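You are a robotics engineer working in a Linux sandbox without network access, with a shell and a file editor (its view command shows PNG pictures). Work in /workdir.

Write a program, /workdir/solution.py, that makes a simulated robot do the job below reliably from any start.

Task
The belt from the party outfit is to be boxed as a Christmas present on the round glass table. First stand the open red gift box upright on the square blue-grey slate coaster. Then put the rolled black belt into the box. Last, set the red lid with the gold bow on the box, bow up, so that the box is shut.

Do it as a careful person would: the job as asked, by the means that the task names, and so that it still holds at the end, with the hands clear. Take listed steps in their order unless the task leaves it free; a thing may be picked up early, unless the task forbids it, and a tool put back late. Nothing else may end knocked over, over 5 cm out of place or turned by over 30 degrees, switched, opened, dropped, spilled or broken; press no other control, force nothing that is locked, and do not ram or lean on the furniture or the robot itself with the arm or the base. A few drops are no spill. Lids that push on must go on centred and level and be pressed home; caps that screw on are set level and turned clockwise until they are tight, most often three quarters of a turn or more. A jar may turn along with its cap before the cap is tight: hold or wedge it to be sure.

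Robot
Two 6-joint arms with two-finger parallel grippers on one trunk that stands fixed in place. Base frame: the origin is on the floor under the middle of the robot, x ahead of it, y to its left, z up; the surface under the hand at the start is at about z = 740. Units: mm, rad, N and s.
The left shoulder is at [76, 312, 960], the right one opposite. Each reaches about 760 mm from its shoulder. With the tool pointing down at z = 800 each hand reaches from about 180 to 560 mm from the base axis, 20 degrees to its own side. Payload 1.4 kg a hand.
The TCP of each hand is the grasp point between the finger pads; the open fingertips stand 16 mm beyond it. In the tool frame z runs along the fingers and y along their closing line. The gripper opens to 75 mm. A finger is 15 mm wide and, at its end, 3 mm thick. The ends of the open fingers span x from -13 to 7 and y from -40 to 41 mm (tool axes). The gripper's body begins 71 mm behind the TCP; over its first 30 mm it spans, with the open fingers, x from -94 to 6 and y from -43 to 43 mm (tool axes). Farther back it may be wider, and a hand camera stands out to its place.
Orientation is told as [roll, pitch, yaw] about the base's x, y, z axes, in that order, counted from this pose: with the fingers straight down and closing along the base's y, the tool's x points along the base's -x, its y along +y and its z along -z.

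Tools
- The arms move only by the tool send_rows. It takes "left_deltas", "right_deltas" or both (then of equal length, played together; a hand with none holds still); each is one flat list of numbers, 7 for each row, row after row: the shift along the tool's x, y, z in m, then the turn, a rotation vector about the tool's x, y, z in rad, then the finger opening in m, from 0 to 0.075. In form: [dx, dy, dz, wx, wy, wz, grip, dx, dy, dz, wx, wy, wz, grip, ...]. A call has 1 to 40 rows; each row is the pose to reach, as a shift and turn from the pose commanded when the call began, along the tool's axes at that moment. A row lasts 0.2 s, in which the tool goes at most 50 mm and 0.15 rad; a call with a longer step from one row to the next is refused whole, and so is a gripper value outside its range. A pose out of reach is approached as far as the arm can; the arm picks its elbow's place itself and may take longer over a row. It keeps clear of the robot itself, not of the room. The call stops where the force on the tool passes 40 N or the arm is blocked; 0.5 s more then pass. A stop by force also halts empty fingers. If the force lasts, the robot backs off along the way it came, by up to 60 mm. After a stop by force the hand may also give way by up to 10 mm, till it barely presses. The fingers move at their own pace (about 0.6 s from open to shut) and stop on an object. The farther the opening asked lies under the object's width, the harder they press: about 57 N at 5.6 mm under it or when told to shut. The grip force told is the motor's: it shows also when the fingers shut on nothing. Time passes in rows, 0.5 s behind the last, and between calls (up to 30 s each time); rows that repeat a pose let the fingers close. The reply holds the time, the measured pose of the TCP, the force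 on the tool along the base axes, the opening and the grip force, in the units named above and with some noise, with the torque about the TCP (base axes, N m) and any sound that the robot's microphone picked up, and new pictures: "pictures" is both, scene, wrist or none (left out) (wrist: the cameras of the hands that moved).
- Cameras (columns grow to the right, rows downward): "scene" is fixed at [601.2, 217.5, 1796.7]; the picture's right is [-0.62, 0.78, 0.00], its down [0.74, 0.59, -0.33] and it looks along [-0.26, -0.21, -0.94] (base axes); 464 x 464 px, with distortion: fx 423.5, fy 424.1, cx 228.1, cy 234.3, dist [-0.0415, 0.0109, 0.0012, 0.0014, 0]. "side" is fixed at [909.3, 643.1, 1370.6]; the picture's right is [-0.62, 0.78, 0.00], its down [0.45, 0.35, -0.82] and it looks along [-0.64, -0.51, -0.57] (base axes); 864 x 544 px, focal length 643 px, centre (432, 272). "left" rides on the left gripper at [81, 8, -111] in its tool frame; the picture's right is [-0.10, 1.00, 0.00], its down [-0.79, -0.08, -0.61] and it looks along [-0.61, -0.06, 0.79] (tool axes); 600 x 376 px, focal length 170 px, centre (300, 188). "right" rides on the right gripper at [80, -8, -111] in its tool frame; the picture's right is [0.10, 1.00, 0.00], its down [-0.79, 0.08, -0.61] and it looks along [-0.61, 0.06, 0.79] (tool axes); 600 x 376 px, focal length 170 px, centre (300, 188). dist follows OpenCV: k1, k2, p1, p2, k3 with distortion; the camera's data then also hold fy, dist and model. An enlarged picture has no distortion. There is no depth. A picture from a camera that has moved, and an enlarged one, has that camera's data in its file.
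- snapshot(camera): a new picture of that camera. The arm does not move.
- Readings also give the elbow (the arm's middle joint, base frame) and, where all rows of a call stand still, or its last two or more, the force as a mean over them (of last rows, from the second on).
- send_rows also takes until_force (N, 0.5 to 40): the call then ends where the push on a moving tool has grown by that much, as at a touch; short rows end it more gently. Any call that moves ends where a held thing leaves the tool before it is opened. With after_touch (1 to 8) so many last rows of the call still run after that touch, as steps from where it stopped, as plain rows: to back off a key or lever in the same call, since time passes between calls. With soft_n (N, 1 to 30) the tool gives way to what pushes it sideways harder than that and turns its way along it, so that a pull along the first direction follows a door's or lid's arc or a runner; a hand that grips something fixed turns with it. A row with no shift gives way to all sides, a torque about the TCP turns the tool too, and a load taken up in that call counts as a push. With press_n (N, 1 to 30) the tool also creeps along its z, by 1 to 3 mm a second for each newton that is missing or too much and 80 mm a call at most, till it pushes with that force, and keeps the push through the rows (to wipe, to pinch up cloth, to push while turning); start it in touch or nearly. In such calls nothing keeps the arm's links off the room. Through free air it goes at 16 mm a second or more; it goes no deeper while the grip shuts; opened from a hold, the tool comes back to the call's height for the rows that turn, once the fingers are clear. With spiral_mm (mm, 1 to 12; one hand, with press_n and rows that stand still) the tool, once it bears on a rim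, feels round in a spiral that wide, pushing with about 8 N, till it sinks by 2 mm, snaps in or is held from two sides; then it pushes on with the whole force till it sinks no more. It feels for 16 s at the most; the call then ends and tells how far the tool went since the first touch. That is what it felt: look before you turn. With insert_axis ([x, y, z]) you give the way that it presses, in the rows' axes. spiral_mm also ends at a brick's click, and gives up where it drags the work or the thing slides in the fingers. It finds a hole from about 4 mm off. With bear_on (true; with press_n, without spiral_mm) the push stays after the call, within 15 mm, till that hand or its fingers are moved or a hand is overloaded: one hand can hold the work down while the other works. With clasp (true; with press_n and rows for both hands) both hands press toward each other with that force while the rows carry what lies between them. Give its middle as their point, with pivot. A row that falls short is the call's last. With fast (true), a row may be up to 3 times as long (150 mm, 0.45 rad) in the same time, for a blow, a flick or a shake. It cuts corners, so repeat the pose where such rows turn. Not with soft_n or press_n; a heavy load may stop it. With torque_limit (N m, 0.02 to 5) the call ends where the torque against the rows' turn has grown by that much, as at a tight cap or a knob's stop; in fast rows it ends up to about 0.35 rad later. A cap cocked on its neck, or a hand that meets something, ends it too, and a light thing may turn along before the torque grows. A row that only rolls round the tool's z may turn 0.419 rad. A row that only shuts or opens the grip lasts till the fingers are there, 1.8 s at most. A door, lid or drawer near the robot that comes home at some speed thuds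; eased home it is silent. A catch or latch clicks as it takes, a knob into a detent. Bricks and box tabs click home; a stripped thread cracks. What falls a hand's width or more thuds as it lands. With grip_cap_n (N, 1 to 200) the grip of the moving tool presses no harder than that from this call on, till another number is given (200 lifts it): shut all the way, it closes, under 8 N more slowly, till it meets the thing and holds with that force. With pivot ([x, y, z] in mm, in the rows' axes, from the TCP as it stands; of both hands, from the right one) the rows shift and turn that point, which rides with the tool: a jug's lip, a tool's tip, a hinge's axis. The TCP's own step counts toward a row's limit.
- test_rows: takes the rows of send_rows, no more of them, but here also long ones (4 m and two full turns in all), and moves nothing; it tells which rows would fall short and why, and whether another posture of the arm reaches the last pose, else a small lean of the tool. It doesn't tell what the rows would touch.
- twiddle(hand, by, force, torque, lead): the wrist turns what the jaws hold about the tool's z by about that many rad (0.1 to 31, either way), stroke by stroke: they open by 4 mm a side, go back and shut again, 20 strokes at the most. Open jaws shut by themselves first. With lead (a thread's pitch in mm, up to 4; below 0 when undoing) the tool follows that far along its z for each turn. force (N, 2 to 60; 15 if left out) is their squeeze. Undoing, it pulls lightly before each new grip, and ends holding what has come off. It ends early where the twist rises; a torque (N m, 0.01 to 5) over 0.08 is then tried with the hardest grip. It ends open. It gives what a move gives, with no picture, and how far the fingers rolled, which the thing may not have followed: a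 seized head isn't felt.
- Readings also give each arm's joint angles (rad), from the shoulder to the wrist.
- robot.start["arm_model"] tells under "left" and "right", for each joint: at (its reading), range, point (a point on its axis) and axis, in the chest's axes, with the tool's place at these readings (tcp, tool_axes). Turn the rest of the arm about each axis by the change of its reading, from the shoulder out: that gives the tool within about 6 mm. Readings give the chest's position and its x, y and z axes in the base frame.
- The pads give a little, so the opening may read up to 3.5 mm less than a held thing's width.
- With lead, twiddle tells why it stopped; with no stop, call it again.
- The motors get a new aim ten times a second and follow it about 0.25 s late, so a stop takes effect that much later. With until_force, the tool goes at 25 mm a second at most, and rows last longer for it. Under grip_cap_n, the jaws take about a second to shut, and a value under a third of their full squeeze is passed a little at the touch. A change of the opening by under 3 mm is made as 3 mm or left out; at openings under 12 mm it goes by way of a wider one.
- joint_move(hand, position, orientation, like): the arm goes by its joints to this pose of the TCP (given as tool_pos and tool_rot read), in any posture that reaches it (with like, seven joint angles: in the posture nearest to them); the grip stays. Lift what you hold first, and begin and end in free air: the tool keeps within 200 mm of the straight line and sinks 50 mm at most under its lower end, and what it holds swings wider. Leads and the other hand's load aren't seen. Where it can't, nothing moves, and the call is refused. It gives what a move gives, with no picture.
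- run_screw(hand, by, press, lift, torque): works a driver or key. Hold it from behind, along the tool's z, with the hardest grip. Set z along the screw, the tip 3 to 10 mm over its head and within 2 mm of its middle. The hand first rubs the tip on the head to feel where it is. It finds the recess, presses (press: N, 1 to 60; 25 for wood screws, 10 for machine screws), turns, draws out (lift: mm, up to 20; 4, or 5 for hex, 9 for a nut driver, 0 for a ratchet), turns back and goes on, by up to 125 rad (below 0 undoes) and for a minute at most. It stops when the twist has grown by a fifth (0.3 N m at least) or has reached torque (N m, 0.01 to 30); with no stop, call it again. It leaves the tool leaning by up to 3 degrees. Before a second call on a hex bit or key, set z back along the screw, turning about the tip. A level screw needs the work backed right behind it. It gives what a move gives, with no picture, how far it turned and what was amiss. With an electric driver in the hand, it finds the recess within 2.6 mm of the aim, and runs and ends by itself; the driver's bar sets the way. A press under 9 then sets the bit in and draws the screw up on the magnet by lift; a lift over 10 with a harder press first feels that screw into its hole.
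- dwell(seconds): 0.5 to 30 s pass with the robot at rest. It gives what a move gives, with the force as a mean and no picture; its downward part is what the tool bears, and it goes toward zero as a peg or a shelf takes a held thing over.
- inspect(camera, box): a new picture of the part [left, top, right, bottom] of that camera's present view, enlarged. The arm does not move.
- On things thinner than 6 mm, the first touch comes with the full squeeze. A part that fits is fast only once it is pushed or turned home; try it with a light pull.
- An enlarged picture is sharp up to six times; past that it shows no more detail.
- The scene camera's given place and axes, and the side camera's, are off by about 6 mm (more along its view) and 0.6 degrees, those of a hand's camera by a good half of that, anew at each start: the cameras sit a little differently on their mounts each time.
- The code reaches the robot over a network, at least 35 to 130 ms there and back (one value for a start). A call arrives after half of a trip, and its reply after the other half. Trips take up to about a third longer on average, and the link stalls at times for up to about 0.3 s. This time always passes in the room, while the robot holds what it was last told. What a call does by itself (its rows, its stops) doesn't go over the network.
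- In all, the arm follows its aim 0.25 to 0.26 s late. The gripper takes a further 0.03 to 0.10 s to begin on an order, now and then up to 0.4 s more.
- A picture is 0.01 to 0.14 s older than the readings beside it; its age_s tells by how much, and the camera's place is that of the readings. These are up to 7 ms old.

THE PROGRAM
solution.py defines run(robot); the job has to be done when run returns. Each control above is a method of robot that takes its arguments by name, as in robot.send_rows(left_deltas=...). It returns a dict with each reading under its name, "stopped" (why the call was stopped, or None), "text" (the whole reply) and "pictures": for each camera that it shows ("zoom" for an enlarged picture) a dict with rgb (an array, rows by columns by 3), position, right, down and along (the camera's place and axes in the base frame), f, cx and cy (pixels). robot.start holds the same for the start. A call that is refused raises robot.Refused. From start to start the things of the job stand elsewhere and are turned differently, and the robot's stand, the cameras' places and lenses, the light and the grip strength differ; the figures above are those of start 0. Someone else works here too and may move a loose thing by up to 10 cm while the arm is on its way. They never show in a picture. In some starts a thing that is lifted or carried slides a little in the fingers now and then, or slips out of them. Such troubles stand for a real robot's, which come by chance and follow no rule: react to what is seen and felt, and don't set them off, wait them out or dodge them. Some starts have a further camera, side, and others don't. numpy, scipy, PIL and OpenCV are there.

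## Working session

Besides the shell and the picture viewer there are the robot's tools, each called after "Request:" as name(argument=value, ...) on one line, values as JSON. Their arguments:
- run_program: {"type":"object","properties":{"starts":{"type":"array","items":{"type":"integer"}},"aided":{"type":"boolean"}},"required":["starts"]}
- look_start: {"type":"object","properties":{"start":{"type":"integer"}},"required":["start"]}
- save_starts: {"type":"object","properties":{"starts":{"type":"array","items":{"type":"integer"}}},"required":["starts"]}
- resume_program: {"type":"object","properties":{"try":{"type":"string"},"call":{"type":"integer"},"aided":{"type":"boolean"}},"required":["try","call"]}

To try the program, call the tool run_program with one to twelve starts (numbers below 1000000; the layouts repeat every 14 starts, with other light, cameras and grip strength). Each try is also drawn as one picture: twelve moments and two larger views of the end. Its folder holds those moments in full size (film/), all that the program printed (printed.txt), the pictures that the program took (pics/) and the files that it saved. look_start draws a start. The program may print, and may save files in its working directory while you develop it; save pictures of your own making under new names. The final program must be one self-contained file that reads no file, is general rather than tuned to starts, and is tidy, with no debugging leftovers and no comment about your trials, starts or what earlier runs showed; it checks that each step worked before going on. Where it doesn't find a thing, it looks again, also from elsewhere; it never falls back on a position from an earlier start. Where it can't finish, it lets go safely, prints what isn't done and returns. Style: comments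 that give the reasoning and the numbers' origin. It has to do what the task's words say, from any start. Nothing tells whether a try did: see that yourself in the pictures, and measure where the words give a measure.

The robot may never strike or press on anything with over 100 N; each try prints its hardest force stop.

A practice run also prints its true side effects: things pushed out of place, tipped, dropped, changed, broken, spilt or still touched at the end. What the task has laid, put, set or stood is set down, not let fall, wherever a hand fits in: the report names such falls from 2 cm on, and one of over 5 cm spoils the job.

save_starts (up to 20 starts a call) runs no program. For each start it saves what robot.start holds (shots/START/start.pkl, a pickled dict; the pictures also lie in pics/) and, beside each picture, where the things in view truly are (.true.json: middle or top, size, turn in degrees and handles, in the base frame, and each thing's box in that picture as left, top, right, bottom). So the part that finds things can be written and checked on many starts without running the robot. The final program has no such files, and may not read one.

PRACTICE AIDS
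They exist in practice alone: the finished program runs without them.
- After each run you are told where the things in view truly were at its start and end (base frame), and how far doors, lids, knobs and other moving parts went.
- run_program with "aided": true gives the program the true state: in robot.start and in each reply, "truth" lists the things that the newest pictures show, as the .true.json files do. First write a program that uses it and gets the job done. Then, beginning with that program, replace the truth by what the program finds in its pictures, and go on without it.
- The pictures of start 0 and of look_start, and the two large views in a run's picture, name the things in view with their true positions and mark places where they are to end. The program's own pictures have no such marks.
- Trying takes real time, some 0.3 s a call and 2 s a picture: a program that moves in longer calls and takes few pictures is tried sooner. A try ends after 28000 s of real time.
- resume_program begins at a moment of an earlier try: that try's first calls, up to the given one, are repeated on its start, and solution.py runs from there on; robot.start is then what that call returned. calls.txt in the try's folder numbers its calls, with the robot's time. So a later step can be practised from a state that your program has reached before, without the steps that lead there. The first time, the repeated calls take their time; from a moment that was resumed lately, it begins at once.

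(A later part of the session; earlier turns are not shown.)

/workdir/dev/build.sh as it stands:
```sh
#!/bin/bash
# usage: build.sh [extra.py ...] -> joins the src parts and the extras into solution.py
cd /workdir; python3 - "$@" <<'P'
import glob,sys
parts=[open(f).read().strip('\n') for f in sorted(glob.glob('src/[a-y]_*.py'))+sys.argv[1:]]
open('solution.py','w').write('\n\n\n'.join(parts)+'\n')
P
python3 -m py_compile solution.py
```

```bash
cd /workdir && sed -n 900,1440p solution.py | head -c 29500
```

```text
def block_points(low, high, spacing):
    """Points on the twelve edges of a block."""
    (x0, y0, z0), (x1, y1, z1) = low, high
    ring = [(x0, y0), (x1, y0), (x1, y1), (x0, y1)]
    return np.concatenate([along([(*c, z) for c in ring], spacing) for z in (z0, z1)]
                          + [along([(*c, z0), (*c, z1)], spacing, False) for c in ring])


def gripper_parts(side, opening):
    """Two fingers, body, wrist, camera stick and camera, each as (points, radius)."""
    x, z = along(FINGER, 8).T
    thickness = np.interp(z, [-46, -7, 16], [22, 6.5, 3]) * np.interp(x, [-45, -10], [0.6, 1.0])
    fingers = [(np.concatenate([np.c_[x, k * (opening / 2 + t), z] for t in (0 * z, thickness)]), 0.0) for k in (-1, 1)]
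    return fingers + [(block_points((-94, -43, -101), (6, 43, -70), 9), 0.0),
                      (along([(-44, 0, -115), (-44, 0, -190)], 20, False), 36.0),
                      (along([(-15, 0, -117), (84, 8 * side, -114)], 10, False), 10.0),
                      (np.array([[84, 8 * side, -114]]), 17.0)]


def hull_points(kind):
    """Points on the outside of a thing, its underside included."""
    if kind == "belt":
        middle, _, out = coil(-np.arange(0, 360, 12) * DEG)
        foot = np.concatenate([middle + BELT_THICK / 2 * out, np.linspace(*(BUCKLE * [1.03, 1, 0]), 5)])
        return np.concatenate([foot, foot + BELT_HEIGHT * UP])
    half, height = extent(kind)
    x, y = np.meshgrid(*[np.linspace(-half, half, 7)] * 2)
    underside = np.c_[x.ravel(), y.ravel(), np.zeros(x.size)]
    return np.concatenate([block_points((-half, -half, 0), (half, half, height), 16), underside])


def hand_balls(side, opening, kind=None, hold=None):
    """The gripper, and what it holds, as points in the tool frame and their radii."""
    parts = gripper_parts(side, opening) + ([(apply(hold, hull_points(kind)), 0.0)] if kind else [])
    return np.concatenate([p for p, _ in parts]), np.concatenate([np.full(len(p), r) for p, r in parts])


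def beyond(*overs):
    """Signed distance from a shape, given how far a point lies beyond each of its bounds."""
    overs = np.array(overs)
    return np.linalg.norm(np.maximum(overs, 0), axis=0) + np.minimum(overs.max(0), 0)


def distance(thing, points):
    """Signed distance of points from a thing."""
    p = apply(inv(thing.T), points)
    x, y, z = np.abs(p[..., 0]), np.abs(p[..., 1]), p[..., 2]
    if thing.kind == "table":
        return z
    if thing.kind == "beam":
        return beyond(x - 172, y - 410, z - 975)
    half, height = extent(thing.kind)
    if thing.kind == "belt":
        turns = beyond(np.hypot(x, y) - BELT_END - 1, BELT_HOLE - np.hypot(x, y), z - height)
        u, v, _ = np.abs(np.moveaxis((p - BUCKLE.mean(0)) @ about_z(BUCKLE_TURN), -1, 0))
        return np.minimum(turns, beyond(u - 20.5, v - 2.5, z - height - 3))
    square = beyond(x - half, y - half)
    if thing.kind == "box":
        return np.minimum(beyond(square, -square - BOX_WALL, z - height), beyond(square, z - BOX_FLOOR))
    if thing.kind == "lid":
        u, v, _ = np.abs(np.moveaxis(p @ about_z(BOW_TURN), -1, 0))
        return np.minimum(beyond(square, z - height), beyond(u - BOW_HALF_LENGTH, v - BOW_HALF_WIDTH, z - BOW_TOP))
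    return beyond(square, z - height)


def clearance(T, balls, obstacles):
    """The least distance of the balls, placed at one pose or many, from the obstacles."""
    points = balls[0] @ np.swapaxes(T[..., :3, :3], -1, -2) + T[..., None, :3, 3]
    return np.min([(distance(thing, points) - balls[1]).min(-1) for thing in obstacles], axis=0)


# The beam stands for the space round the robot's body that test_rows shows the arms to shun.
FIXTURES = [Thing("table", pose([0, 0, TABLE])), Thing("beam", pose())]


# ---------------------------------------------------------------- choosing grips and ways

# Finger openings (mm): on the way to a thing, with it held, and to let go of it.
OPEN = {"box": 44.0, "belt": 52.0, "lid": 75.0}
HELD = {"box": 3.0, "belt": 35.0, "lid": 18.0}
LOOSE = {"box": 30.0, "belt": 44.0, "lid": 50.0}
# How far the hand rises from a seat: clear of the box's rim, its inside, or the bow.
RISE = {"box": 45.0, "belt": 108.0, "lid": 45.0}
HOVER = 55.0        # this far over a grip, the fingertips are 20 to 35 mm over the thing
FINGERTIP = np.array([2.0, 0.0, 16.0])
# How deep the fingertips go into the belt, and how far from its middle the shut fingers then are.
BELT_DEPTH, BELT_PINCH = 14.5, 26.3
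PITCHES = np.arange(15, 61, 5) * DEG
MIDDLE = pose([440, 0, TABLE])      # where both hands reach best

# `take` is the tool in the thing's frame before the fingers shut, `hold` after; `seat` is
# where the thing is to go.
Move = namedtuple("Move", "cost hand take hold seat")


def grips(kind):
    """All ways to hold a thing, as (take, hold, cost). Pitching the fingers forward lengthens
    the reach, but brings the hand's camera down toward the table."""
    for pitch in PITCHES:
        awkward = ((pitch - 25 * DEG) / (45 * DEG)) ** 2
        for back in (pose(), pose(R=about_z(np.pi))):
            if kind == "box":
                # One finger inside, one outside a wall, 12 mm down. Away from the wall's
                # middle the box hangs on the pads' friction, so that is second choice.
                for wall in range(4):
                    middle = pose(R=about_z(wall * np.pi / 2)) @ pose([0, BOX_HALF - BOX_WALL / 2, BOX_HEIGHT - 12])
                    for early in (0, 12, 24):
                        T = middle @ back @ pose([-early, 0, 0], tool_axes(0, pitch))
                        yield T, T, awkward + early / 40
            elif kind == "belt":
                # The coil is wider than the fingers open, so one goes into its middle and one
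                # outside, beside the buckle: only there the box has room for the outer finger.
                # The tapered finger would wedge 19 mm down; pitched farther, it slips out.
                if pitch < 31 * DEG:
                    ahead = 1.5 + BELT_DEPTH * np.tan(pitch - 21.5 * DEG)
                    tip = pose(R=about_z(np.pi / 2)) @ back @ pose([ahead, 0, 0], tool_axes(0, pitch))
                    tool = tip @ pose(-FINGERTIP)
                    for angle in np.array([-65, -55, -45, 25, 35, 45, 55, 65]) * DEG:
                        take, hold = (pose(R=about_z(angle)) @ pose([radius, 0, BELT_HEIGHT - BELT_DEPTH]) @ tool
                                      for radius in (OPEN["belt"] / 2 + 1.5, BELT_PINCH))
                        yield take, hold, 25 * awkward
            else:
                # Across the bow, the fingertips 3 mm over the lid. Taken askew, the lid turns
                # on the glass until the bow lies along the pads.
                height = LID_HEIGHT + 3 + 16 * np.cos(pitch) + 7 * np.sin(pitch)
                for early in (0, 10, 20):
                    spot = pose(R=about_z(BOW_TURN)) @ back @ pose([-early, 0, height])
                    tool = pose([-8 * np.sin(pitch), 0, 0], tool_axes(0, pitch))
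                    for skew in np.arange(-40, 41, 10) * DEG:
                        yield spot @ pose(R=about_z(skew)) @ tool, spot @ tool, awkward + early / 40 + (skew / 0.6) ** 2


def strain(margin):
    """Cost of a joint margin. The hand's own error eats up to 0.2 rad of it."""
    return np.where(margin > 0.02, (0.15 / (np.abs(margin) + 0.05)) ** 2, np.inf)


def crowding(room):
    """Cost of a clearance; under 4 mm the shapes, which are points 8 mm apart, may cross."""
    return np.where(room > 4, (9 / np.maximum(room, 1)) ** 2, np.inf)


def takes(hand, thing, others):
    """The grips that this hand can get on the thing where it stands."""
    take, hold, cost = map(np.array, zip(*grips(thing.kind)))
    at = thing.T @ take
    cost = cost + strain(np.minimum(hand.margin(at), hand.margin(raised(at, HOVER))))
    balls = hand_balls(hand.side, OPEN[thing.kind])
    for k in np.flatnonzero(np.isfinite(cost)):
        # The thing itself is tried 6 mm lower, as the fingertips are meant to come close to the lid.
        room = min(clearance(at[k], balls, others + FIXTURES), clearance(raised(at[k], 6), balls, [thing]))
        cost[k] += crowding(room)
    return [grip for grip in zip(take, hold, cost) if np.isfinite(grip[2])]


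def moves(hand, kind, grips_had, seats, others, leeway=0.0):
    """The pairings of a grip (take, hold, cost) with a seat (pose, cost), cheapest first.
    The hand may come closer to things than usual by `leeway`."""
    if not grips_had or not seats:
        return
    take, hold, cost = map(np.array, zip(*grips_had))
    seat, seat_cost = map(np.array, zip(*seats))
    at = seat[None] @ hold[:, None]
    cost = cost[:, None] + seat_cost + strain(np.minimum(hand.margin(at), hand.margin(raised(at, RISE[kind]))))
    # Clearance at the seat is slow to work out, so it is added only once a pairing comes up.
    queue = [(cost[g, s], False, g, s) for g, s in np.argwhere(np.isfinite(cost))]
    heapq.heapify(queue)
    balls = hand_balls(hand.side, LOOSE[kind])
    while queue and np.isfinite(queue[0][0]):
        total, complete, g, s = heapq.heappop(queue)
        if complete:
            yield Move(total, hand, take[g], hold[g], seat[s])
        else:
            room = clearance(at[g, s], balls, others + FIXTURES) + leeway
            heapq.heappush(queue, (total + crowding(room), True, g, s))


def route(hand, start, end, balls, obstacles):
    """Poses from start to end, as low as the obstacles allow, or None. The wrist goes round
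    the arm's foot, where it stays within reach, and a level load stays level."""
    def polar(T):
        x, y, z = apply(T, WRIST_IN_TOOL) - hand.chain.base
        heading, azimuth = yaw_of(T[:3, :3] @ DOWNWARD), np.arctan2(y, x)
        return np.array([np.hypot(x, y), azimuth, z, wrap(heading - azimuth)]), pose(R=about_z(-heading)) @ T

    (a, A), (b, B) = polar(start), polar(end)
    steps = np.linspace(0, 1, 3 + int(max(gap(start, end)[0], 200 * abs(a[3] - b[3])) / 15))
    spacing, lifts = max(gap(start, end)[0], 60) / len(steps), np.arange(0, 200, 10.0)
    least = min(0.02, hand.margin(start), hand.margin(end)) - 0.02
    ways = []
    # The way may bulge in or out. 24 mm of room cover the hand's error twice; less will do at a cost.
    for bulge in (0, -50, 50, -100):
        path = []
        for s in steps:
            radius, azimuth, height, heading = a + s * (b - a) + [bulge * np.sin(np.pi * s), 0, 0, 0]
            R = about_z(azimuth + heading) @ between(A, B, s)[:3, :3]
            path.append(pose(hand.chain.base + about_z(azimuth) @ [radius, 0, height] - R @ WRIST_IN_TOOL, R))
        room = np.array([clearance(raised(T, lifts), (balls[0][::2], balls[1][::2]), obstacles) for T in path])
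        for wanted in (24, 16, 8):
            # The lift that each pose needs, with ramps of 50 degrees before and after.
            need = np.where(room < wanted, lifts + 10, 0).max(1)
            need = np.max(need - 1.2 * spacing * np.abs(np.subtract.outer(*[np.arange(len(steps))] * 2)), axis=1)
            lifted = raised(np.array(path), need)
            if need.max() <= lifts[-1] and hand.margin(lifted).min() > least:
                ways.append((need.max() + 0.4 * abs(bulge) + 8 * (24 - wanted), list(lifted) + [end]))
                break
        if ways and ways[-1][0] <= 20:
            break
    return min(ways, key=lambda way: way[0])[1] if ways else None


def room_for(kind, T, others):
    """Cost of the distance between a thing at T and the others."""
    points = hull_points(kind)
    return crowding(clearance(T, (points, 0), others + FIXTURES[1:]) / 2)


def spot_cost(kind, T, others, stood):
    """Cost of leaving a thing at T. The glass hardly shows, but being round it surely reaches
    across the places where things have `stood`, and a little beyond."""
    outside = max(-cv2.pointPolygonTest(cv2.convexHull(np.float32(stood)), T[:2, 3].tolist(), True), 0)
    return gap(T, MIDDLE)[0] / 200 + (outside / 20) ** 2 + room_for(kind, T, others) if outside < 40 else np.inf


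def best_pull(thing, hands, others, stood):
    """The shift that brings a thing which can't be taken to where it best can: (cost, shift)."""
    def cost(pull):
        there = Thing(thing.kind, shifted(thing.T, pull))
        grip = min((grip[2] for hand in hands for grip in takes(hand, there, others)), default=50)
        midway = room_for(thing.kind, shifted(thing.T, pull / 2), others)
        return grip + midway + spot_cost(thing.kind, there.T, others, stood)

    pulls = [about_z(angle) @ [80, 0, 0] for angle in np.arange(0, 360, 30) * DEG]
    return min(zip(map(cost, pulls), pulls), key=lambda pair: pair[0])


def touches(hand, thing, pull, others):
    """Tool poses in the thing's frame, with their cost, from which the fingertips can pull it
    along: standing in the belt's middle, or pressing on the lid's top with about 5 N."""
    spots = {"belt": [(0, 0, BELT_HEIGHT - 9)], "lid": product((-45, 45), (-45, 45), [LID_HEIGHT - 4]), "box": []}
    balls = hand_balls(hand.side, 0.0)
    for spot, pitch, veer in product(spots[thing.kind], PITCHES, np.arange(-60, 61, 30) * DEG):
        x, y, _ = apply(thing.T, spot) - hand.chain.base
        T = pose(apply(thing.T, spot), tool_axes(np.arctan2(y, x) + veer, pitch)) @ pose(-FINGERTIP)
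        ends = np.array([T, shifted(T, pull)])
        cost = strain(min(hand.margin(ends).min(), hand.margin(raised(ends, HOVER)).min()))
        if np.isfinite(cost):
            room = min(clearance(ends, balls, others + FIXTURES).min(), clearance(raised(T, 18), balls, [thing]))
            yield inv(thing.T) @ T, cost + crowding(room)


def seats_on_coaster(things, hands):
    """The box may stand turned any way. The right arm has to reach into it and over it later,
    which from afar it can only do along a wall."""
    coaster = things["coaster"]
    x, y, _ = coaster.place - hands["right"].chain.base
    far = np.clip((np.hypot(x, y) - 400) / 150, 0.2, 1.5)
    others = [things[kind] for kind in ("belt", "lid") if kind in things]
    for yaw in np.arange(0, 360, 7.5) * DEG:
        T = pose([*coaster.place[:2], TABLE + COASTER_HEIGHT], about_z(np.arctan2(y, x) + yaw))
        yield T, far * np.sin(2 * yaw) ** 2 + room_for("box", T, others)


def seats_in_box(box):
    """With its buckle the belt is as long as the box is wide inside, so the buckle must point
    into a corner, and the coil lie a little off the middle toward the opposite one."""
    top = hull_points("belt")
    top = top[top[:, 2] > 0]
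    # The buckle's end lies 3 degrees off the belt's x axis, and 34 mm beyond the coil.
    for corner, yaw, x, y in product(range(4), np.array([37, 43, 49]) * DEG, (-11, -8, -5), (-11, -8, -5)):
        T = box.T @ pose(R=about_z(corner * np.pi / 2)) @ pose([x, y, BOX_FLOOR], about_z(yaw))
        yield T, crowding(clearance(T, (top, 0), [box]))


def seats_aside(thing, others, stood, hands, seats):
    """Free spots on the middle of the table; best those from which a hand gets on to one of the seats."""
    spots = [shifted(MIDDLE @ pose(R=about_z(yaw * DEG)), [x, y, 0])
             for x, y, yaw in product(range(-70, 131, 50), range(-200, 201, 50), range(0, 360, 30))]
    # The box has to find room on the coaster afterwards.
    spots = np.array([T for T in spots if all(offset(T, other.T) > 150 for other in others if other.kind == "coaster")])
    take, hold, awkward = map(np.array, zip(*grips(thing.kind)))
    onward, goals = np.full(len(spots), 5.0), np.array([T for T, cost in seats if np.isfinite(cost)])
    for hand in hands if len(goals) and len(spots) else []:
        put = awkward + strain(hand.margin(goals[None] @ hold[:, None])).min(1)
        onward = np.minimum(onward, (put[:, None] + strain(hand.margin(spots[None] @ take[:, None]))).min(0))
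    # Where something has stood before it would help little to put it again.
    stale = [np.exp(-np.sum((T[:2, 3] - stood) ** 2, -1) / 60 ** 2).sum() for T in spots]
    return [(T, spot_cost(thing.kind, T, others, stood) + cost) for T, cost in zip(spots, onward + stale)]


def seats_on_box(box):
    for side in range(4):
        yield box.T @ pose([0, 0, BOX_HEIGHT - LID_DEPTH], about_z(side * np.pi / 2)), 0.0


def lid_home(lid, box):
    """On the rim the lid would lie 26 mm higher or, with one side in, 13 mm and 11 degrees aslant."""
    T = inv(box.T) @ lid.T
    return T[2, 3] < BOX_HEIGHT - LID_DEPTH + 7 and tilt_of(T) < 6 * DEG


def lid_way(seat, corner):
    """The lid's poses on its way onto the box. It has 1 mm of play, less than the arm can be
    steered to, so it is hooked over one corner aslant, drawn against that corner, which
    centres the light box, and only then levelled."""
    out = seat[:3, :3] @ about_z(np.pi / 4 + corner * np.pi / 2)[:, 0]
    hook = seat[:3, 3] + np.sqrt(2) * BOX_HALF * out
    # (tilt in degrees, height of the low corner over the rim, and how far out it is)
    stages = (9, 12, 8), (9, -10, 8), (9, -10, -5), (0, -10, -7), (0, -18, -7), (0, -LID_DEPTH - 3, -2)
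    for tilt, height, outward in stages:
        tilted = pose(hook, turn(tilt * DEG * np.cross(UP, out))) @ pose(-hook) @ seat
        yield shifted(tilted, (LID_DEPTH + height) * UP + outward * out)


# ---------------------------------------------------------------- looking

# What a fit may change (shifts in mm, then turns in rad), from the errors the manual gives.
CAMERA_ERROR = np.array([7, 7, 10, 0.012, 0.012, 0.012])
HAND_ERROR = np.array([15, 15, 15, 0.08, 0.08, 0.08])
MOUNT_ERROR = np.array([4, 3, 4, 0.006, 0.006, 0.006])
NUDGE = np.array([3, 3, 0.3, 0.002, 0.002, 0.03])
SLIDE = np.array([4, 4, 4, 0.06, 0.06, 0.08])
ROUGH = np.array([30, 30, 10, 0.015, 0.015, 0.3])
# The share of a thing's edge points that must be found to believe in it. A model in the right
# place finds over 0.75 of them, even with some glare; in a wrong place it finds under 0.45.
BELIEF = 0.6


class Room:
    """What is known of the things, and the ways to find out more. All places are those that
    the scene camera gives; the hands are placed against the things by their own cameras."""

    def __init__(self, robot):
        self.robot, self.things, self.stood = robot, {}, []
        self.hands = {name: Hand(robot, name) for name in ("left", "right")}
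        self.lenses = {name: View(picture) for name, picture in robot.start["pictures"].items()}
        for name, hand in self.hands.items():
            hand.mount = inv(hand.read) @ self.lenses[name].T

    def others(self, *left_out):
        return [thing for thing in self.things.values() if thing not in left_out]

    def picture(self, camera, *subjects):
        """A new picture, enlarged on the subjects if there are any, with the robot blotted out."""
        lens = self.lenses[camera]
        if camera in self.hands:
            lens.T = self.hands[camera].T @ self.hands[camera].mount
        if subjects:
            points = np.concatenate([apply(thing.T, 1.2 * hull_points(thing.kind) - 3 * UP) for thing in subjects])
            uv = np.clip(lens.project(points), 0, [lens.wide, lens.height])
            low, high = np.floor(uv.min(0)), np.ceil(uv.max(0))
            if (high - low).min() < 12:
                return self.picture(camera)
            view = View(self.robot.inspect(camera=camera, box=[int(x) for x in (*low, *high)])["pictures"]["zoom"])
        else:
            view = View(self.robot.snapshot(camera=camera)["pictures"][camera])
        view.T, view.camera = lens.T, camera
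        for hand in self.hands.values():
            parts = gripper_parts(hand.side, hand.width)
            if hand.name == camera:
                for points, _ in parts[:2]:
                    view.blot(apply(hand.T, points), 3.0)
                continue
            for points, radius in parts:
                view.blot(apply(hand.T, points), radius + 8.0)
            joints = hand.chain.joints(hand.chain.inverse(hand.read)[0] + hand.bias) + hand.shift
            for k in range(4):
                view.blot(joints[k:k + 2], 45.0)
        return view

    def check_mount(self, hand):
        """A hand's camera sits some millimetres off its given place; the fingers show by how much."""
        hand.grip(60.0)
        lens = self.lenses[hand.name]
        lens.T = hand.mount
        u, v = lens.project(np.array([7.0, 0.0, 16.0]))
        box = [int(u - 100), int(v - 30), int(u + 100), int(v + 95)]
        view = View(self.robot.inspect(camera=hand.name, box=box)["pictures"]["zoom"])
        view.T = hand.mount
        fingers = [Thing("finger", pose([0, side * hand.width / 2, 0], np.diag([1, side, 1]))) for side in (-1, 1)]
        fit([view], fingers, [([view], MOUNT_ERROR)], (8, 6, 4, 3, 2, 1, 1))
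        if min(finger.seen(view) for finger in fingers) > 0.5:
            hand.mount = view.T

    def examine(self, kind, T, camera="scene"):
        """Takes a close look for a thing near T. Gives it, with the picture, if it is there."""
        T = pose(T[:3, 3], about_z(yaw_of(T)))
        # The belt may point anywhere; the lid's ribbon runs along one pair of sides or the other.
        yaws = {"belt": np.arange(0, 360, 20), "lid": [0, 90]}.get(kind, [0])
        turns = [pose(R=about_z(yaw * DEG)) for yaw in yaws]
        view = self.picture(camera, *(Thing(kind, T @ turned) for turned in turns))
        guesses = [T @ turned for turned in turns]
        if kind == "belt":
            score, T = centre_belt(view, T, 22)
            guesses = [aim_buckle(view, T)] + [T @ turned for turned in turns] if score > 0.2 else []
        tried, others = [], [t for t in self.others() if t.kind != kind]
        for thing in (Thing(kind, guess) for guess in guesses):
            fit([view], [thing] + others, [([thing], FREE if aloft(thing) else ROUGH)], (12, 8, 5, 3, 1.5, 1))
            tried.append(thing)
            if len(tried) > 1 and max(t.seen(view) for t in tried) > 0.85:
                break
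        thing = max(tried, key=lambda t: t.seen(view), default=None)
        return (thing, view) if thing and thing.seen(view) > BELIEF else None

    def search(self, kind, camera):
        """Examines the place where the thing was, then the likeliest ones on the box's rim, where
        it may have been left, and on the whole table."""
        def places():
            if kind in self.things:
                yield self.things[kind].T
            view, box = self.picture(camera), self.things.get("box")
            if box and kind in self.things and kind in ("lid", "belt"):
                rim = raised(box.T, BOX_HEIGHT - (LID_DEPTH / 2 if kind == "lid" else 0))
                yield rim
                yield from (T for _, T in candidates(view, kind, 2, rim[2, 3]) if offset(T, rim) < 100)
            yield from (T for _, T in candidates(view, kind, 6))

        return next(filter(None, (self.examine(kind, T, camera) for T in places())), None)

    def floor_under(self, thing):
        box, coaster = self.things.get("box"), self.things.get("coaster")
        if thing.kind == "lid" and aloft(thing):
            return box.place[2] + BOX_HEIGHT - LID_DEPTH
        if thing.kind == "belt" and box and offset(thing.T, box.T) < 40:
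            return box.place[2] + BOX_FLOOR
        if thing.kind != "coaster" and coaster and offset(thing.T, coaster.T) < COASTER_HALF:
            return TABLE + COASTER_HEIGHT
        return TABLE

    def level(self, thing, view):
        """Sets a thing flat on what it stands on, keeping it on its edges in the picture."""
        ray = apply(thing.T, UP * extent(thing.kind)[1]) - view.T[:3, 3]
        rise = self.floor_under(thing) - thing.place[2]
        thing.T = pose(thing.place + ray * rise / ray[2], about_z(yaw_of(thing.T)))
        fit([view], [thing] + self.others(thing), [([thing], STANDING)], (3, 1.5, 1))

    def find(self, kind):
        """Searches with one camera after the other. Gives the picture that shows the thing."""
        found = next(filter(None, (self.search(kind, camera) for camera in self.lookouts())), None)
        if not found:
            raise Setback(f"the {kind} is not to be seen")
        thing, view = found
        self.things[kind] = thing
        if not aloft(thing):
            self.level(thing, view)
            self.stood.append(thing.place[:2])
        return view

    def gone(self, thing):
        """Whether the scene camera sees enough of the thing's place to tell that it is empty."""
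        view, probe = self.picture("scene", thing), Thing(thing.kind, thing.T)
        fit([view], [probe] + self.others(thing), [([probe], NUDGE)], (3, 1.5, 1))
        return probe.due[view] > 25 and probe.seen(view) < BELIEF / 2

    def survey(self):
        """Finds all four things for the first time. Their known sizes, and that they stand on
        one level top, also correct the scene camera's pose."""
        views = [self.find(kind) for kind in ("lid", "box", "belt", "coaster")]
        views, things = [view for view in views if view.camera == "scene"], self.others()
        loose = [([self.lenses["scene"]] + views, CAMERA_ERROR)] + [([t], STANDING) for t in things]
        fit(views, things, loose, (2, 1.5, 1))

    def sight(self, hand, target, widest=5 * DEG):
        """Places the hand against the target and its neighbours by the hand's own camera.
        A lid that lies on the box may do so anyhow, and is placed as well."""
        things = [t for t in self.others() if t.kind != "belt" or t in (target, hand.load)]
        squares = [t for t in things if t.kind != "belt"]
        tcp, before = Thing("hand", hand.T), [(member, member.T) for member in things + [hand]]
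        perched = [([t], FREE) for t in squares if t.kind == "lid" and aloft(t)]
        nudged = [] if aloft(target) else [([target], NUDGE)]
        wide = self.picture(hand.name)
        riders = [tcp, wide] + ([hand.load] if hand.load else [])
        swing, shift = [0, 0, 0, widest, widest, widest], [14, 14, 14, 0, 0, 0]
        orders = [[swing]] if target.kind == "belt" else [[swing], [swing, shift, swing], [shift, swing], []]
        fit_best([wide], squares, [(riders, HAND_ERROR)] + perched, (12, 8, 5, 3, 2),
                 lambda: target.kind == "belt" or target.seen(wide) + 0.1,
                 riders, (jog([wide], squares, riders, wide.T, order) for order in orders))
        hand.T = tcp.T
        close = self.picture(hand.name, target)
        starts = map(inv, belt_shifts(close, target, 24, 12)) if target.kind == "belt" else [pose()]
        fit_best([wide, close], things, [(riders + [close], HAND_ERROR)] + perched + nudged, (5, 4, 2.5, 1.5, 1),
                 lambda: target.seen(close), riders + [close], starts)
        # A hand is never 45 mm or 10 degrees off its readings; then it is the target that has moved.
        far, turned = gap(tcp.T, hand.read)
        if target.seen(close) < (0.65 if target.kind == "belt" else 0.5) or far > 45 or turned > 10 * DEG:
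            for member, T in before:
                member.T = T
            raise Setback(f"the {target.kind} is not where it was")
        hand.T = tcp.T

    def track(self, hand, thing, view, slide=0.0):
        """Follows a thing in a hand camera's picture: its small moves, else a slide straight
        down, else any slide along the pads. Tells whether it is seen."""
        before = thing.T
        things = [thing] + [t for t in self.others(thing) if t.kind == "box" != thing.kind]
        searches = [(hand.T, []), (pose(), [[0, 0, slide, 0, 0, 0]]), (hand.T, [[slide, 0, slide, 0, 0.25, 0]])]
        starts = (jog([view], things, [thing], *search) for search in searches[:3 if slide else 1])
        if thing.kind == "belt":
            starts = belt_shifts(view, thing, 9, 9 + slide / 4)
        # Of two poses that fit about as well, the one nearer to the last is the likelier.
        fit_best([view], things, [([thing], SLIDE)], (12, 8, 5, 3, 2, 1.5, 1),
                 lambda: thing.seen(view) - np.dot(gap(before, thing.T), [0.005, 1.0]), [thing], starts)
        if thing.seen(view) > 0.7 * BELIEF and gap(before, thing.T)[0] < 20 + slide:
            return True
        thing.T = before
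        return False

    def check_load(self, hand):
        """Measures how the held thing sits in the fingers; it may have slid."""
        load = hand.load
        if not hand.holds():
            raise Setback(f"the {load.kind} is not in the fingers")
        # No grip is deeper than 21 mm, so nothing slides farther and stays.
        if not self.track(hand, load, self.picture(hand.name, load), 21.0):
            raise Setback(f"the {load.kind} does not sit in the fingers as it should")
        hand.hold = inv(hand.T) @ load.T

    def watch_load(self, hand, *targets):
        """Places hand, load and target by the hand's camera and the scene camera together:
        each is poor along its own line of sight."""
        tcp, load = Thing("hand", hand.T), hand.load
        far, near = self.picture("scene", load, *targets), self.picture(hand.name, load, *targets)
        things = [t for t in self.others() if t.kind != "belt"]
        before, riders = [t.T for t in things], [tcp, near, load]
        shift, swing = [28, 28, 14, 0, 0, 0], [0, 0, 0, 0.1, 0.1, 0.1]

        def share():
            return min(thing.seen(far, near) for thing in (load, *targets))

        fit_best([far, near], things, [([tcp, near], HAND_ERROR / 2), ([load], FREE)] + [([t], NUDGE) for t in targets],
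                 (8, 6, 4, 2.5
```

```bash
cd /workdir && sed -n 1400,1801p solution.py
```

```text
        # Of two poses that fit about as well, the one nearer to the last is the likelier.
        fit_best([view], things, [([thing], SLIDE)], (12, 8, 5, 3, 2, 1.5, 1),
                 lambda: thing.seen(view) - np.dot(gap(before, thing.T), [0.005, 1.0]), [thing], starts)
        if thing.seen(view) > 0.7 * BELIEF and gap(before, thing.T)[0] < 20 + slide:
            return True
        thing.T = before
        return False

    def check_load(self, hand):
        """Measures how the held thing sits in the fingers; it may have slid."""
        load = hand.load
        if not hand.holds():
            raise Setback(f"the {load.kind} is not in the fingers")
        # No grip is deeper than 21 mm, so nothing slides farther and stays.
        if not self.track(hand, load, self.picture(hand.name, load), 21.0):
            raise Setback(f"the {load.kind} does not sit in the fingers as it should")
        hand.hold = inv(hand.T) @ load.T

    def watch_load(self, hand, *targets):
        """Places hand, load and target by the hand's camera and the scene camera together:
        each is poor along its own line of sight."""
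        tcp, load = Thing("hand", hand.T), hand.load
        far, near = self.picture("scene", load, *targets), self.picture(hand.name, load, *targets)
        things = [t for t in self.others() if t.kind != "belt"]
        before, riders = [t.T for t in things], [tcp, near, load]
        shift, swing = [28, 28, 14, 0, 0, 0], [0, 0, 0, 0.1, 0.1, 0.1]

        def share():
            return min(thing.seen(far, near) for thing in (load, *targets))

        fit_best([far, near], things, [([tcp, near], HAND_ERROR / 2), ([load], FREE)] + [([t], NUDGE) for t in targets],
                 (8, 6, 4, 2.5, 1.5, 1), share, riders,
                 (jog([far, near], things, riders, hand.T, order) for order in ([], [shift], [shift, swing])))
        if share() < 0.85 * BELIEF:
            for t, T in zip(things, before):
                t.T = T
            raise Setback(f"the {' or the '.join(t.kind for t in (load, *targets))} is not where it should be")
        hand.T, hand.hold = tcp.T, inv(tcp.T) @ load.T


# ---------------------------------------------------------------- handling

STEPS = ("standing the box on the coaster", "putting the belt into the box", "shutting the box with the lid")
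ROUNDS = 16         # three steps and a last look; the rest is for setbacks


class Job(Room):

    def __init__(self, robot):
        super().__init__(robot)
        # A fit to a useless picture may also fail in the numerics.
        self.troubles = (Setback, robot.Refused, ValueError, cv2.error)
        self.surveyed, self.steps_done, self.side_looks = False, 0, 0
        self.origin = None                      # where the load was picked up
        self.grip_in_use, self.failed_grips = None, []

    def way(self, hand, end):
        load = (hand.load.kind, hand.hold) if hand.load else ()
        balls = hand_balls(hand.side, hand.width, *load)
        path = route(hand, hand.T, end, balls, self.others(hand.load) + FIXTURES)
        if path is None:
            raise Setback(f"the {hand.name} hand has no free way")
        return path

    def travel(self, hand, end, step=35.0):
        hand.go(*self.way(hand, end), step=step)

    def park(self, hand):
        """Takes the hand out beside the beam, where it hides nothing from the scene camera."""
        spot = hand.as_true(pose([190, hand.side * 440, 990], tool_axes(hand.side * 0.7, 0.1)))
        if gap(hand.T, spot)[0] > 20:
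            self.travel(hand, spot, 45.0)

    def lookouts(self):
        """The cameras to search with. In its turn each hand's camera is brought over the table."""
        yield "scene"
        if "side" in self.lenses:
            yield "side"
        for hand in self.hands.values():
            for other in self.hands.values():
                if other is not hand:
                    self.park(other)
            self.travel(hand, pose([400, hand.side * 110, 960], tool_axes(-hand.side * 0.4, 35 * DEG)))
            yield hand.name

    def choose(self, thing, seats, hands):
        """The cheapest move for which there is also a free way, or None."""
        others, kind = self.others(thing), thing.kind

        def options(hand):
            # Grips like those that have failed come last.
            failed = [T for name, what, T in self.failed_grips if (name, what) == (hand.name, kind)]
            had = [(take, hold, cost + sum(0.3 + 1.5 * np.exp(-(gap(thing.T @ take, T)[1] / 0.4) ** 2) for T in failed))
                   for take, hold, cost in takes(hand, thing, others)]
            return moves(hand, kind, had, seats, others)

        for move in islice(heapq.merge(*map(options, hands), key=lambda m: m.cost), 12):
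            balls = hand_balls(move.hand.side, HELD[kind], kind, inv(move.hold))
            start, end = raised(thing.T @ move.take, 25), raised(move.seat @ move.hold, RISE[kind])
            if route(move.hand, start, end, balls, others + FIXTURES):
                return move
        return None

    def best_seat(self, hand, seats):
        """The seat that suits the way in which the load really sits in the fingers, which is
        up to 2 mm off the plan."""
        grip = (inv(hand.hold), inv(hand.hold), 0.0)
        for move in moves(hand, hand.load.kind, [grip], list(seats), self.others(hand.load), leeway=2.0):
            return move.seat
        raise Setback(f"held like this, the {hand.load.kind} can't be put in its place")

    def pick(self, thing, seats, move):
        """Takes a thing in a way that lets it be put on one of the seats."""
        hand = move.hand
        hand.opening = OPEN[thing.kind]
        self.grip_in_use = (hand.name, thing.kind, thing.T @ move.take)
        self.travel(hand, raised(thing.T @ move.take, HOVER))
        self.sight(hand, thing, 12 * DEG)
        # Now that the hand's error is known, another grip may suit it better.
        move = self.choose(thing, seats, [hand])
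        if move is None:
            raise Setback(f"the {hand.name} hand does not reach the {thing.kind} after all")
        self.grip_in_use = (hand.name, thing.kind, thing.T @ move.take)
        if np.dot(gap(hand.T, raised(thing.T @ move.take, HOVER)), [1, 150]) > 35:
            self.travel(hand, raised(thing.T @ move.take, HOVER))
            self.sight(hand, thing)
        # A last look comes just over the thing, as someone may have moved it meanwhile.
        hand.go(raised(thing.T @ move.take, HOVER - 5), raised(thing.T @ move.take, HOVER - 18))
        self.sight(hand, thing, 3 * DEG)
        take = thing.T @ move.take
        hand.settle(raised(take, HOVER - 24))
        # Friction leaves the hand up to 3 mm high; beyond that the fingers stand on something.
        for _ in range(2):
            hand.go(take, step=7.0)
            if hand.T[2, 3] - take[2, 3] < 3.5:
                break
        if hand.T[2, 3] - take[2, 3] > 5:
            raise Setback(f"the fingers did not get down beside the {thing.kind}")
        hand.load, hand.hold, self.origin = thing, inv(move.hold), thing.T
        hand.grip(0.0)
        self.check_load(hand)
        # Under its load the arm sags by 5 to 10 mm, so 25 mm are needed to be clear of the table.
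        hand.settle(raised(hand.T, 25), within=10)
        self.check_load(hand)
        top = BOW_TOP if thing.kind == "lid" else extent(thing.kind)[1]
        if apply(inv(hand.hold), FINGERTIP)[2] > top - 7:
            raise Setback(f"the {thing.kind} has slid to the very fingertips")

    def let_go(self, hand):
        """Opens, draws the fingers out, and sees that the thing stays."""
        thing, low, hand.load = hand.load, hand.T, None
        hand.grip(LOOSE[thing.kind])
        for rock in (6 * DEG, -6 * DEG, 0):
            hand.go(raised(low, 35))
            view = self.picture(hand.name)
            on_finger = Thing(thing.kind, hand.T @ hand.hold)
            if not rock or self.track(hand, thing, view) or not self.track(hand, on_finger, view):
                break
            # It has come along on a finger: back down, and lever it off against what it stands on.
            hand.go(low, low @ pose(R=about_y(rock)), step=7.0)
        hand.go(raised(low, RISE[thing.kind]))

    def shift(self, thing, seats, put):
        """Picks a thing up and has `put` bring it to one of the seats. If no hand can well do that
        in one go, the thing is first set down on the middle of the table, or else slid nearer."""
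        seats = list(seats)
        move = self.choose(thing, seats, self.hands.values())
        # Easy moves cost under 4; over 7, a joint is within 3 degrees of its end or room is scant.
        if move is None or move.cost > 7:
            aside = seats_aside(thing, self.others(thing), self.stood, self.hands.values(), seats)
            relay = self.choose(thing, aside, self.hands.values())
            if relay and (move is None or relay.cost < move.cost - 3):
                move, seats, put = relay, aside, self.set_down
        if move is None:
            return self.slide(thing)
        self.pick(thing, seats, move)
        put(move.hand, seats)

    def slide(self, thing):
        """Pulls a thing over the glass with the fingertips, to where it can be taken."""
        others = self.others(thing)
        pull_cost, pull = best_pull(thing, self.hands.values(), others, self.stood)
        ways = [(cost, hand, touch) for hand in self.hands.values()
                for touch, cost in touches(hand, thing, pull, others) if np.isfinite(cost + pull_cost)]
        if not ways or aloft(thing):
            raise Setback(f"no hand can take the {thing.kind}")
        _, hand, touch = min(ways, key=lambda way: way[0])
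        hand.opening = OPEN[thing.kind]         # shut fingers would hide the thing from the camera
        self.travel(hand, raised(thing.T @ touch, HOVER))
        self.sight(hand, thing, 12 * DEG)
        hand.settle(raised(thing.T @ touch, HOVER - 18))
        self.sight(hand, thing, 3 * DEG)
        hand.grip(0.0)
        touch, thing.T = thing.T @ touch, shifted(thing.T, pull)
        hand.go(touch, shifted(touch, pull), step=6.0)
        hand.go(raised(shifted(touch, pull), HOVER))

    def set_down(self, hand, seats):
        """Stands the load on the table or the coaster, steered by the scene camera."""
        seat = self.best_seat(hand, seats)
        self.travel(hand, raised(seat, 25) @ inv(hand.hold), 20.0)
        self.check_load(hand)
        if hand.load.kind == "belt":            # too small for that camera to tell its height
            hand.go(raised(seat, 12) @ inv(hand.hold))
            return self.feel_down(hand)
        self.watch_load(hand)
        hand.settle(raised(seat, 12) @ inv(hand.hold))
        self.watch_load(hand)
        # 3 mm past the seat make up for the error in height; the soft arm answers with a few newtons.
        hand.go(raised(seat, 8) @ inv(hand.hold), raised(seat, -3) @ inv(hand.hold), step=5.0)
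        self.let_go(hand)

    def stand_on_coaster(self, hand, seats):
        """The coaster gets a last look before the box covers it, as someone may have moved it."""
        coaster = self.things["coaster"]
        path = self.way(hand, raised(self.best_seat(hand, seats), 25) @ inv(hand.hold))
        lead_in = list(takewhile(lambda T: offset(T @ hand.hold, coaster.T) > 150, path))
        if len(lead_in) > 3:
            hand.go(*lead_in, step=20.0)
        if self.gone(coaster):
            raise Setback("the coaster is not where it was")
        self.set_down(hand, seats)

    def lower_into_box(self, hand, seats):
        box = self.things["box"]
        self.travel(hand, raised(self.best_seat(hand, seats), RISE["belt"]) @ inv(hand.hold), 20.0)
        self.check_load(hand)
        self.sight(hand, box)
        seat = inv(box.T) @ self.best_seat(hand, seats_in_box(box))
        # The belt has some 6 mm of room, so it is placed anew just over the rim and halfway down.
        for height in (RISE["belt"] - 8, 50):
            hand.settle(raised(box.T @ seat, height) @ inv(hand.hold))
            self.check_load(hand)
            self.sight(hand, box, 2 * DEG)
        # Hardly any pressure: on opening, it would push the finger down into the coil.
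        hand.go(raised(box.T @ seat, 42) @ inv(hand.hold), raised(box.T @ seat, -1) @ inv(hand.hold), step=7.0)
        self.let_go(hand)

    def fit_on_box(self, hand, seats):
        box, lid = self.things["box"], hand.load
        seat = inv(box.T) @ self.best_seat(hand, seats)

        def way(corner):
            return [T @ inv(hand.hold) for T in lid_way(box.T @ seat, corner)]

        def ease(corner):
            path, balls = np.array(way(corner)), hand_balls(hand.side, hand.width)
            return min(hand.margin(path).min(), clearance(path, balls, FIXTURES).min() / 60)

        for corner in sorted(range(4), key=ease, reverse=True)[:3]:
            self.travel(hand, raised(way(corner)[0], 10), 20.0)
            self.check_load(hand)
            self.watch_load(hand, box)
            for _ in range(2):
                hand.settle(way(corner)[0])
                self.watch_load(hand, box)
            for T in way(corner)[1:]:
                hand.go(T, step=4.0)
                if hand.T[2, 3] - T[2, 3] > 11:     # more than friction explains: it rests on the rim
                    break
            self.check_load(hand)
            if lid_home(lid, box):
                return self.let_go(hand)
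        raise Setback("the lid does not go onto the box")

    def put_back(self, hand):
        """Sets the load down where it came from. The way there stays high, since the other
        things may no longer be where they were seen."""
        spot = self.origin @ inv(hand.hold)
        height = max(hand.T[2, 3] - spot[2, 3], 0)
        while height > 25 and hand.margin(raised(spot, height)) < 0.05:
            height -= 15
        if np.hypot(*(hand.T - spot)[:2, 3]) > 25:
            self.travel(hand, raised(spot, height), 20.0)
        hand.go(raised(spot, min(height, 15)), raised(spot, -3), step=7.0)
        self.let_go(hand)

    def feel_down(self, hand):
        """Goes straight down until the load bears on something, and lets go there.
        8 N stand out from the joints' friction and do the card no harm."""
        depth = max(hand.load.place[2] - TABLE, 0) + 25
        with suppress(Setback):
            hand.play(list(raised(hand.aim, -np.linspace(0, depth, 30))), until_force=8)
        hand.anchor()
        self.let_go(hand)

    def recover(self, hand, set_free):
        """After a setback: frees the hand and lifts it over the height of the box."""
        hand.anchor()
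        if hand.holds():
            set_free(hand)
        elif hand.load:
            # What has slipped out is looked for on the table, first of all under the hand.
            hand.load.T = pose([*hand.load.place[:2], TABLE], about_z(yaw_of(hand.load.T)))
            hand.load = None
        lifts = np.arange(0, TABLE + 180 - hand.T[2, 3], 10)
        lifts = lifts[hand.margin(raised(hand.T, lifts)) > -0.05]
        if len(lifts):
            hand.go(raised(hand.T, lifts[-1]), step=15.0)

    def recover_both(self):
        for hand in self.hands.values():
            for set_free in (self.put_back, self.put_back, self.feel_down):
                try:
                    self.recover(hand, set_free)
                    break
                except self.troubles as trouble:
                    print(f"Setback while letting go: {trouble}.")

    def park_both(self):
        for hand in self.hands.values():
            self.park(hand)

    def look_at_lid(self):
        """Measures how the lid lies on the box. That shows only from the side, where a hand's
        camera sees it 45 degrees from above; each further look is from elsewhere."""
        box, lid = self.things["box"], self.things["lid"]

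        def ease(option):
            hand, T = option
            return min(hand.margin(T), clearance(T, hand_balls(hand.side, hand.width), self.others() + FIXTURES) / 50)

        spots = [pose(box.place + about_z(heading) @ [-90, 0, 165], tool_axes(heading, 35 * DEG))
                 for heading in np.arange(-90, 91, 20) * DEG]
        hand, spot = sorted(product(self.hands.values(), spots), key=ease, reverse=True)[self.side_looks % 6]
        self.side_looks += 1
        self.travel(hand, spot)
        for guess in (lid.T, pose(box.place + (BOX_HEIGHT - LID_DEPTH) * UP, about_z(yaw_of(lid.T)))):
            lid.T = guess
            with suppress(Setback):
                self.sight(hand, box, 12 * DEG)
                # The box's upright edges, half of its points, would fit at any height.
                if box.seen(*box.due) > 0.7 and lid.seen(*lid.due) > BELIEF:
                    return
        raise Setback("it is not to be made out how the lid lies on the box")

    def next_step(self):
        """Looks the table over, with the hands out of the way, for the first step not done.
        Gives it as the arguments of `shift`, or None."""
        things = self.things
        view = self.find("lid")
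        lid, box = things["lid"], things["box"]
        if aloft(lid):
            from_above = lid.T
            self.look_at_lid()
            if lid_home(lid, box):
                # The lid hides the box, but tells where it stands.
                lid.T = from_above
                self.level(lid, view)
                box.T = raised(lid.T, LID_DEPTH - BOX_HEIGHT)
                self.steps_done = 3 if offset(box.T, things["coaster"].T) < 25 else 0
                return None if self.steps_done else (lid, [], None)
        else:
            self.find("box")
            box = things["box"]
            if offset(box.T, things["coaster"].T) > 90:     # nearer, the box hides too much of it
                self.find("coaster")
            if "belt" in things:
                self.find("belt")
                if offset(things["belt"].T, box.T) < 30 and not aloft(things["belt"]):
                    del things["belt"]          # from now on it goes with the box
            # Up to 18 mm off the middle, the box still covers the whole coaster.
            if offset(box.T, things["coaster"].T) > (12 if "belt" in things else 18):
                self.steps_done = 0
                return box, seats_on_coaster(things, self.hands), self.stand_on_coaster
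            if "belt" in things:
                self.steps_done = 1
                return things["belt"], seats_in_box(box), self.lower_into_box
        self.steps_done = 2
        return lid, seats_on_box(box), self.fit_on_box

    def work(self):
        for _ in range(ROUNDS):
            self.grip_in_use = None
            try:
                self.park_both()
                if not self.surveyed:
                    for hand in self.hands.values():
                        self.check_mount(hand)
                    self.survey()
                    self.surveyed = True
                step = self.next_step()
                self.park_both()
                if step is None:
                    return
                self.shift(*step)
            except self.troubles as trouble:
                print(f"Setback: {trouble}.")
                if self.grip_in_use:
                    self.failed_grips.append(self.grip_in_use)
                self.recover_both()
        with suppress(*self.troubles):
            self.park_both()


def run(robot):
    job = Job(robot)
    job.work()
    if job.steps_done == len(STEPS):
        print("Done: the belt is in the shut box, which stands on the coaster.")
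    else:
        print("Not done: " + "; ".join(STEPS[job.steps_done:]) + ".")
```

```bash
cd /workdir && cat > /tmp/cmp.py <<'E'
import glob, numpy as np
def load(d):
    ns={}
    exec('\n\n'.join(open(f).read() for f in sorted(glob.glob(d+'/[a-y]_*.py'))),ns)
    return ns
o,n=load('dev/src_033'),load('src')
for ns in (o,n):
    box=ns['Thing']('box',ns['pose']([450,0,744]))
    c=np.array([float(c) for T,c in ns['seats_in_box'](box)])[:27]
    print(np.round(c.reshape(3,9),2))
E
python3 /tmp/cmp.py; cat dev/rall.sh; cat dev/m2.py | head -40
```

```text
[[1.23 0.97 0.97 1.23 1.   1.   2.25 2.25 2.25]
 [1.27 0.9  0.9  1.27 0.67 0.89 1.27 0.67 0.89]
 [1.18 1.61 4.84 1.18 1.61 4.84 1.18 1.61 4.84]]
[[1.22 0.96 0.96 1.22 1.   1.   2.25 2.25 2.25]
 [1.27 0.9  0.9  1.27 0.67 0.89 1.27 0.67 0.89]
 [1.17 1.61 4.84 1.17 1.61 4.84 1.17 1.61 4.84]]
#!/bin/bash
# rall.sh RUN start... : replays, 2 at a time, to /tmp/r<start>.txt
cd /workdir; r=$1; shift
printf '%s\n' "$@" | xargs -P2 -I{} sh -c "OMP_NUM_THREADS=1 RDIR=/tmp/replay_{} python3 dev/replay.py ${r}_start{}/ dev/m2.py > /tmp/r{}.txt 2>&1"
_run=run
def run(robot): _run(spied(robot))
```

```bash
cd /workdir && timeout 500 dev/rall.sh 033 59 61; grep -n -i -E "Traceback|DIVERGED|Setback|Done" /tmp/r59.txt /tmp/r61.txt | head -20; tail -n 3 /tmp/r59.txt /tmp/r61.txt; dev/build.sh; md5sum solution.py; mkdir -p dev/src_034 && cp src/* dev/src_034/ 2>/dev/null
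```

```text
/tmp/r59.txt:144:Done: the belt is in the shut box, which stands on the coaster.
/tmp/r61.txt:32: 22 sight SETBACK the box is not where it was | lid:13of100/9of92 box:54of192/50of193
/tmp/r61.txt:33:Setback: the box is not where it was.
/tmp/r61.txt:174:Done: the belt is in the shut box, which stands on the coaster.
==> /tmp/r59.txt <==
130 look_at_lid rel [ 4.7 -4.  63.3] y90.0 t1.3 | lid:28of31/28of31 box:100of136/94of137 true [303.0, -15.0, 841.0] y50.0 t0 foot 815.0
131 go l err [ 0.7 -1.4  0.9] 0.6 F[1.6 0.  0.4]
Done: the belt is in the shut box, which stands on the coaster.

==> /tmp/r61.txt <==
153 look_at_lid rel [ 0.1 -0.3 71.6] y89.9 t0.1 | lid:98of110/100of114 box:64of64/64of64 true [420.0, 78.0, 841.0] y47.0 t0 foot 815.0
154 go r err [ 2.2 -0.8  1.5] 1.2 F[ 3.  -1.3  0.5]
Done: the belt is in the shut box, which stands on the coaster.
18335b16c9f7459052904fc8c0eef3f4  solution.py
```

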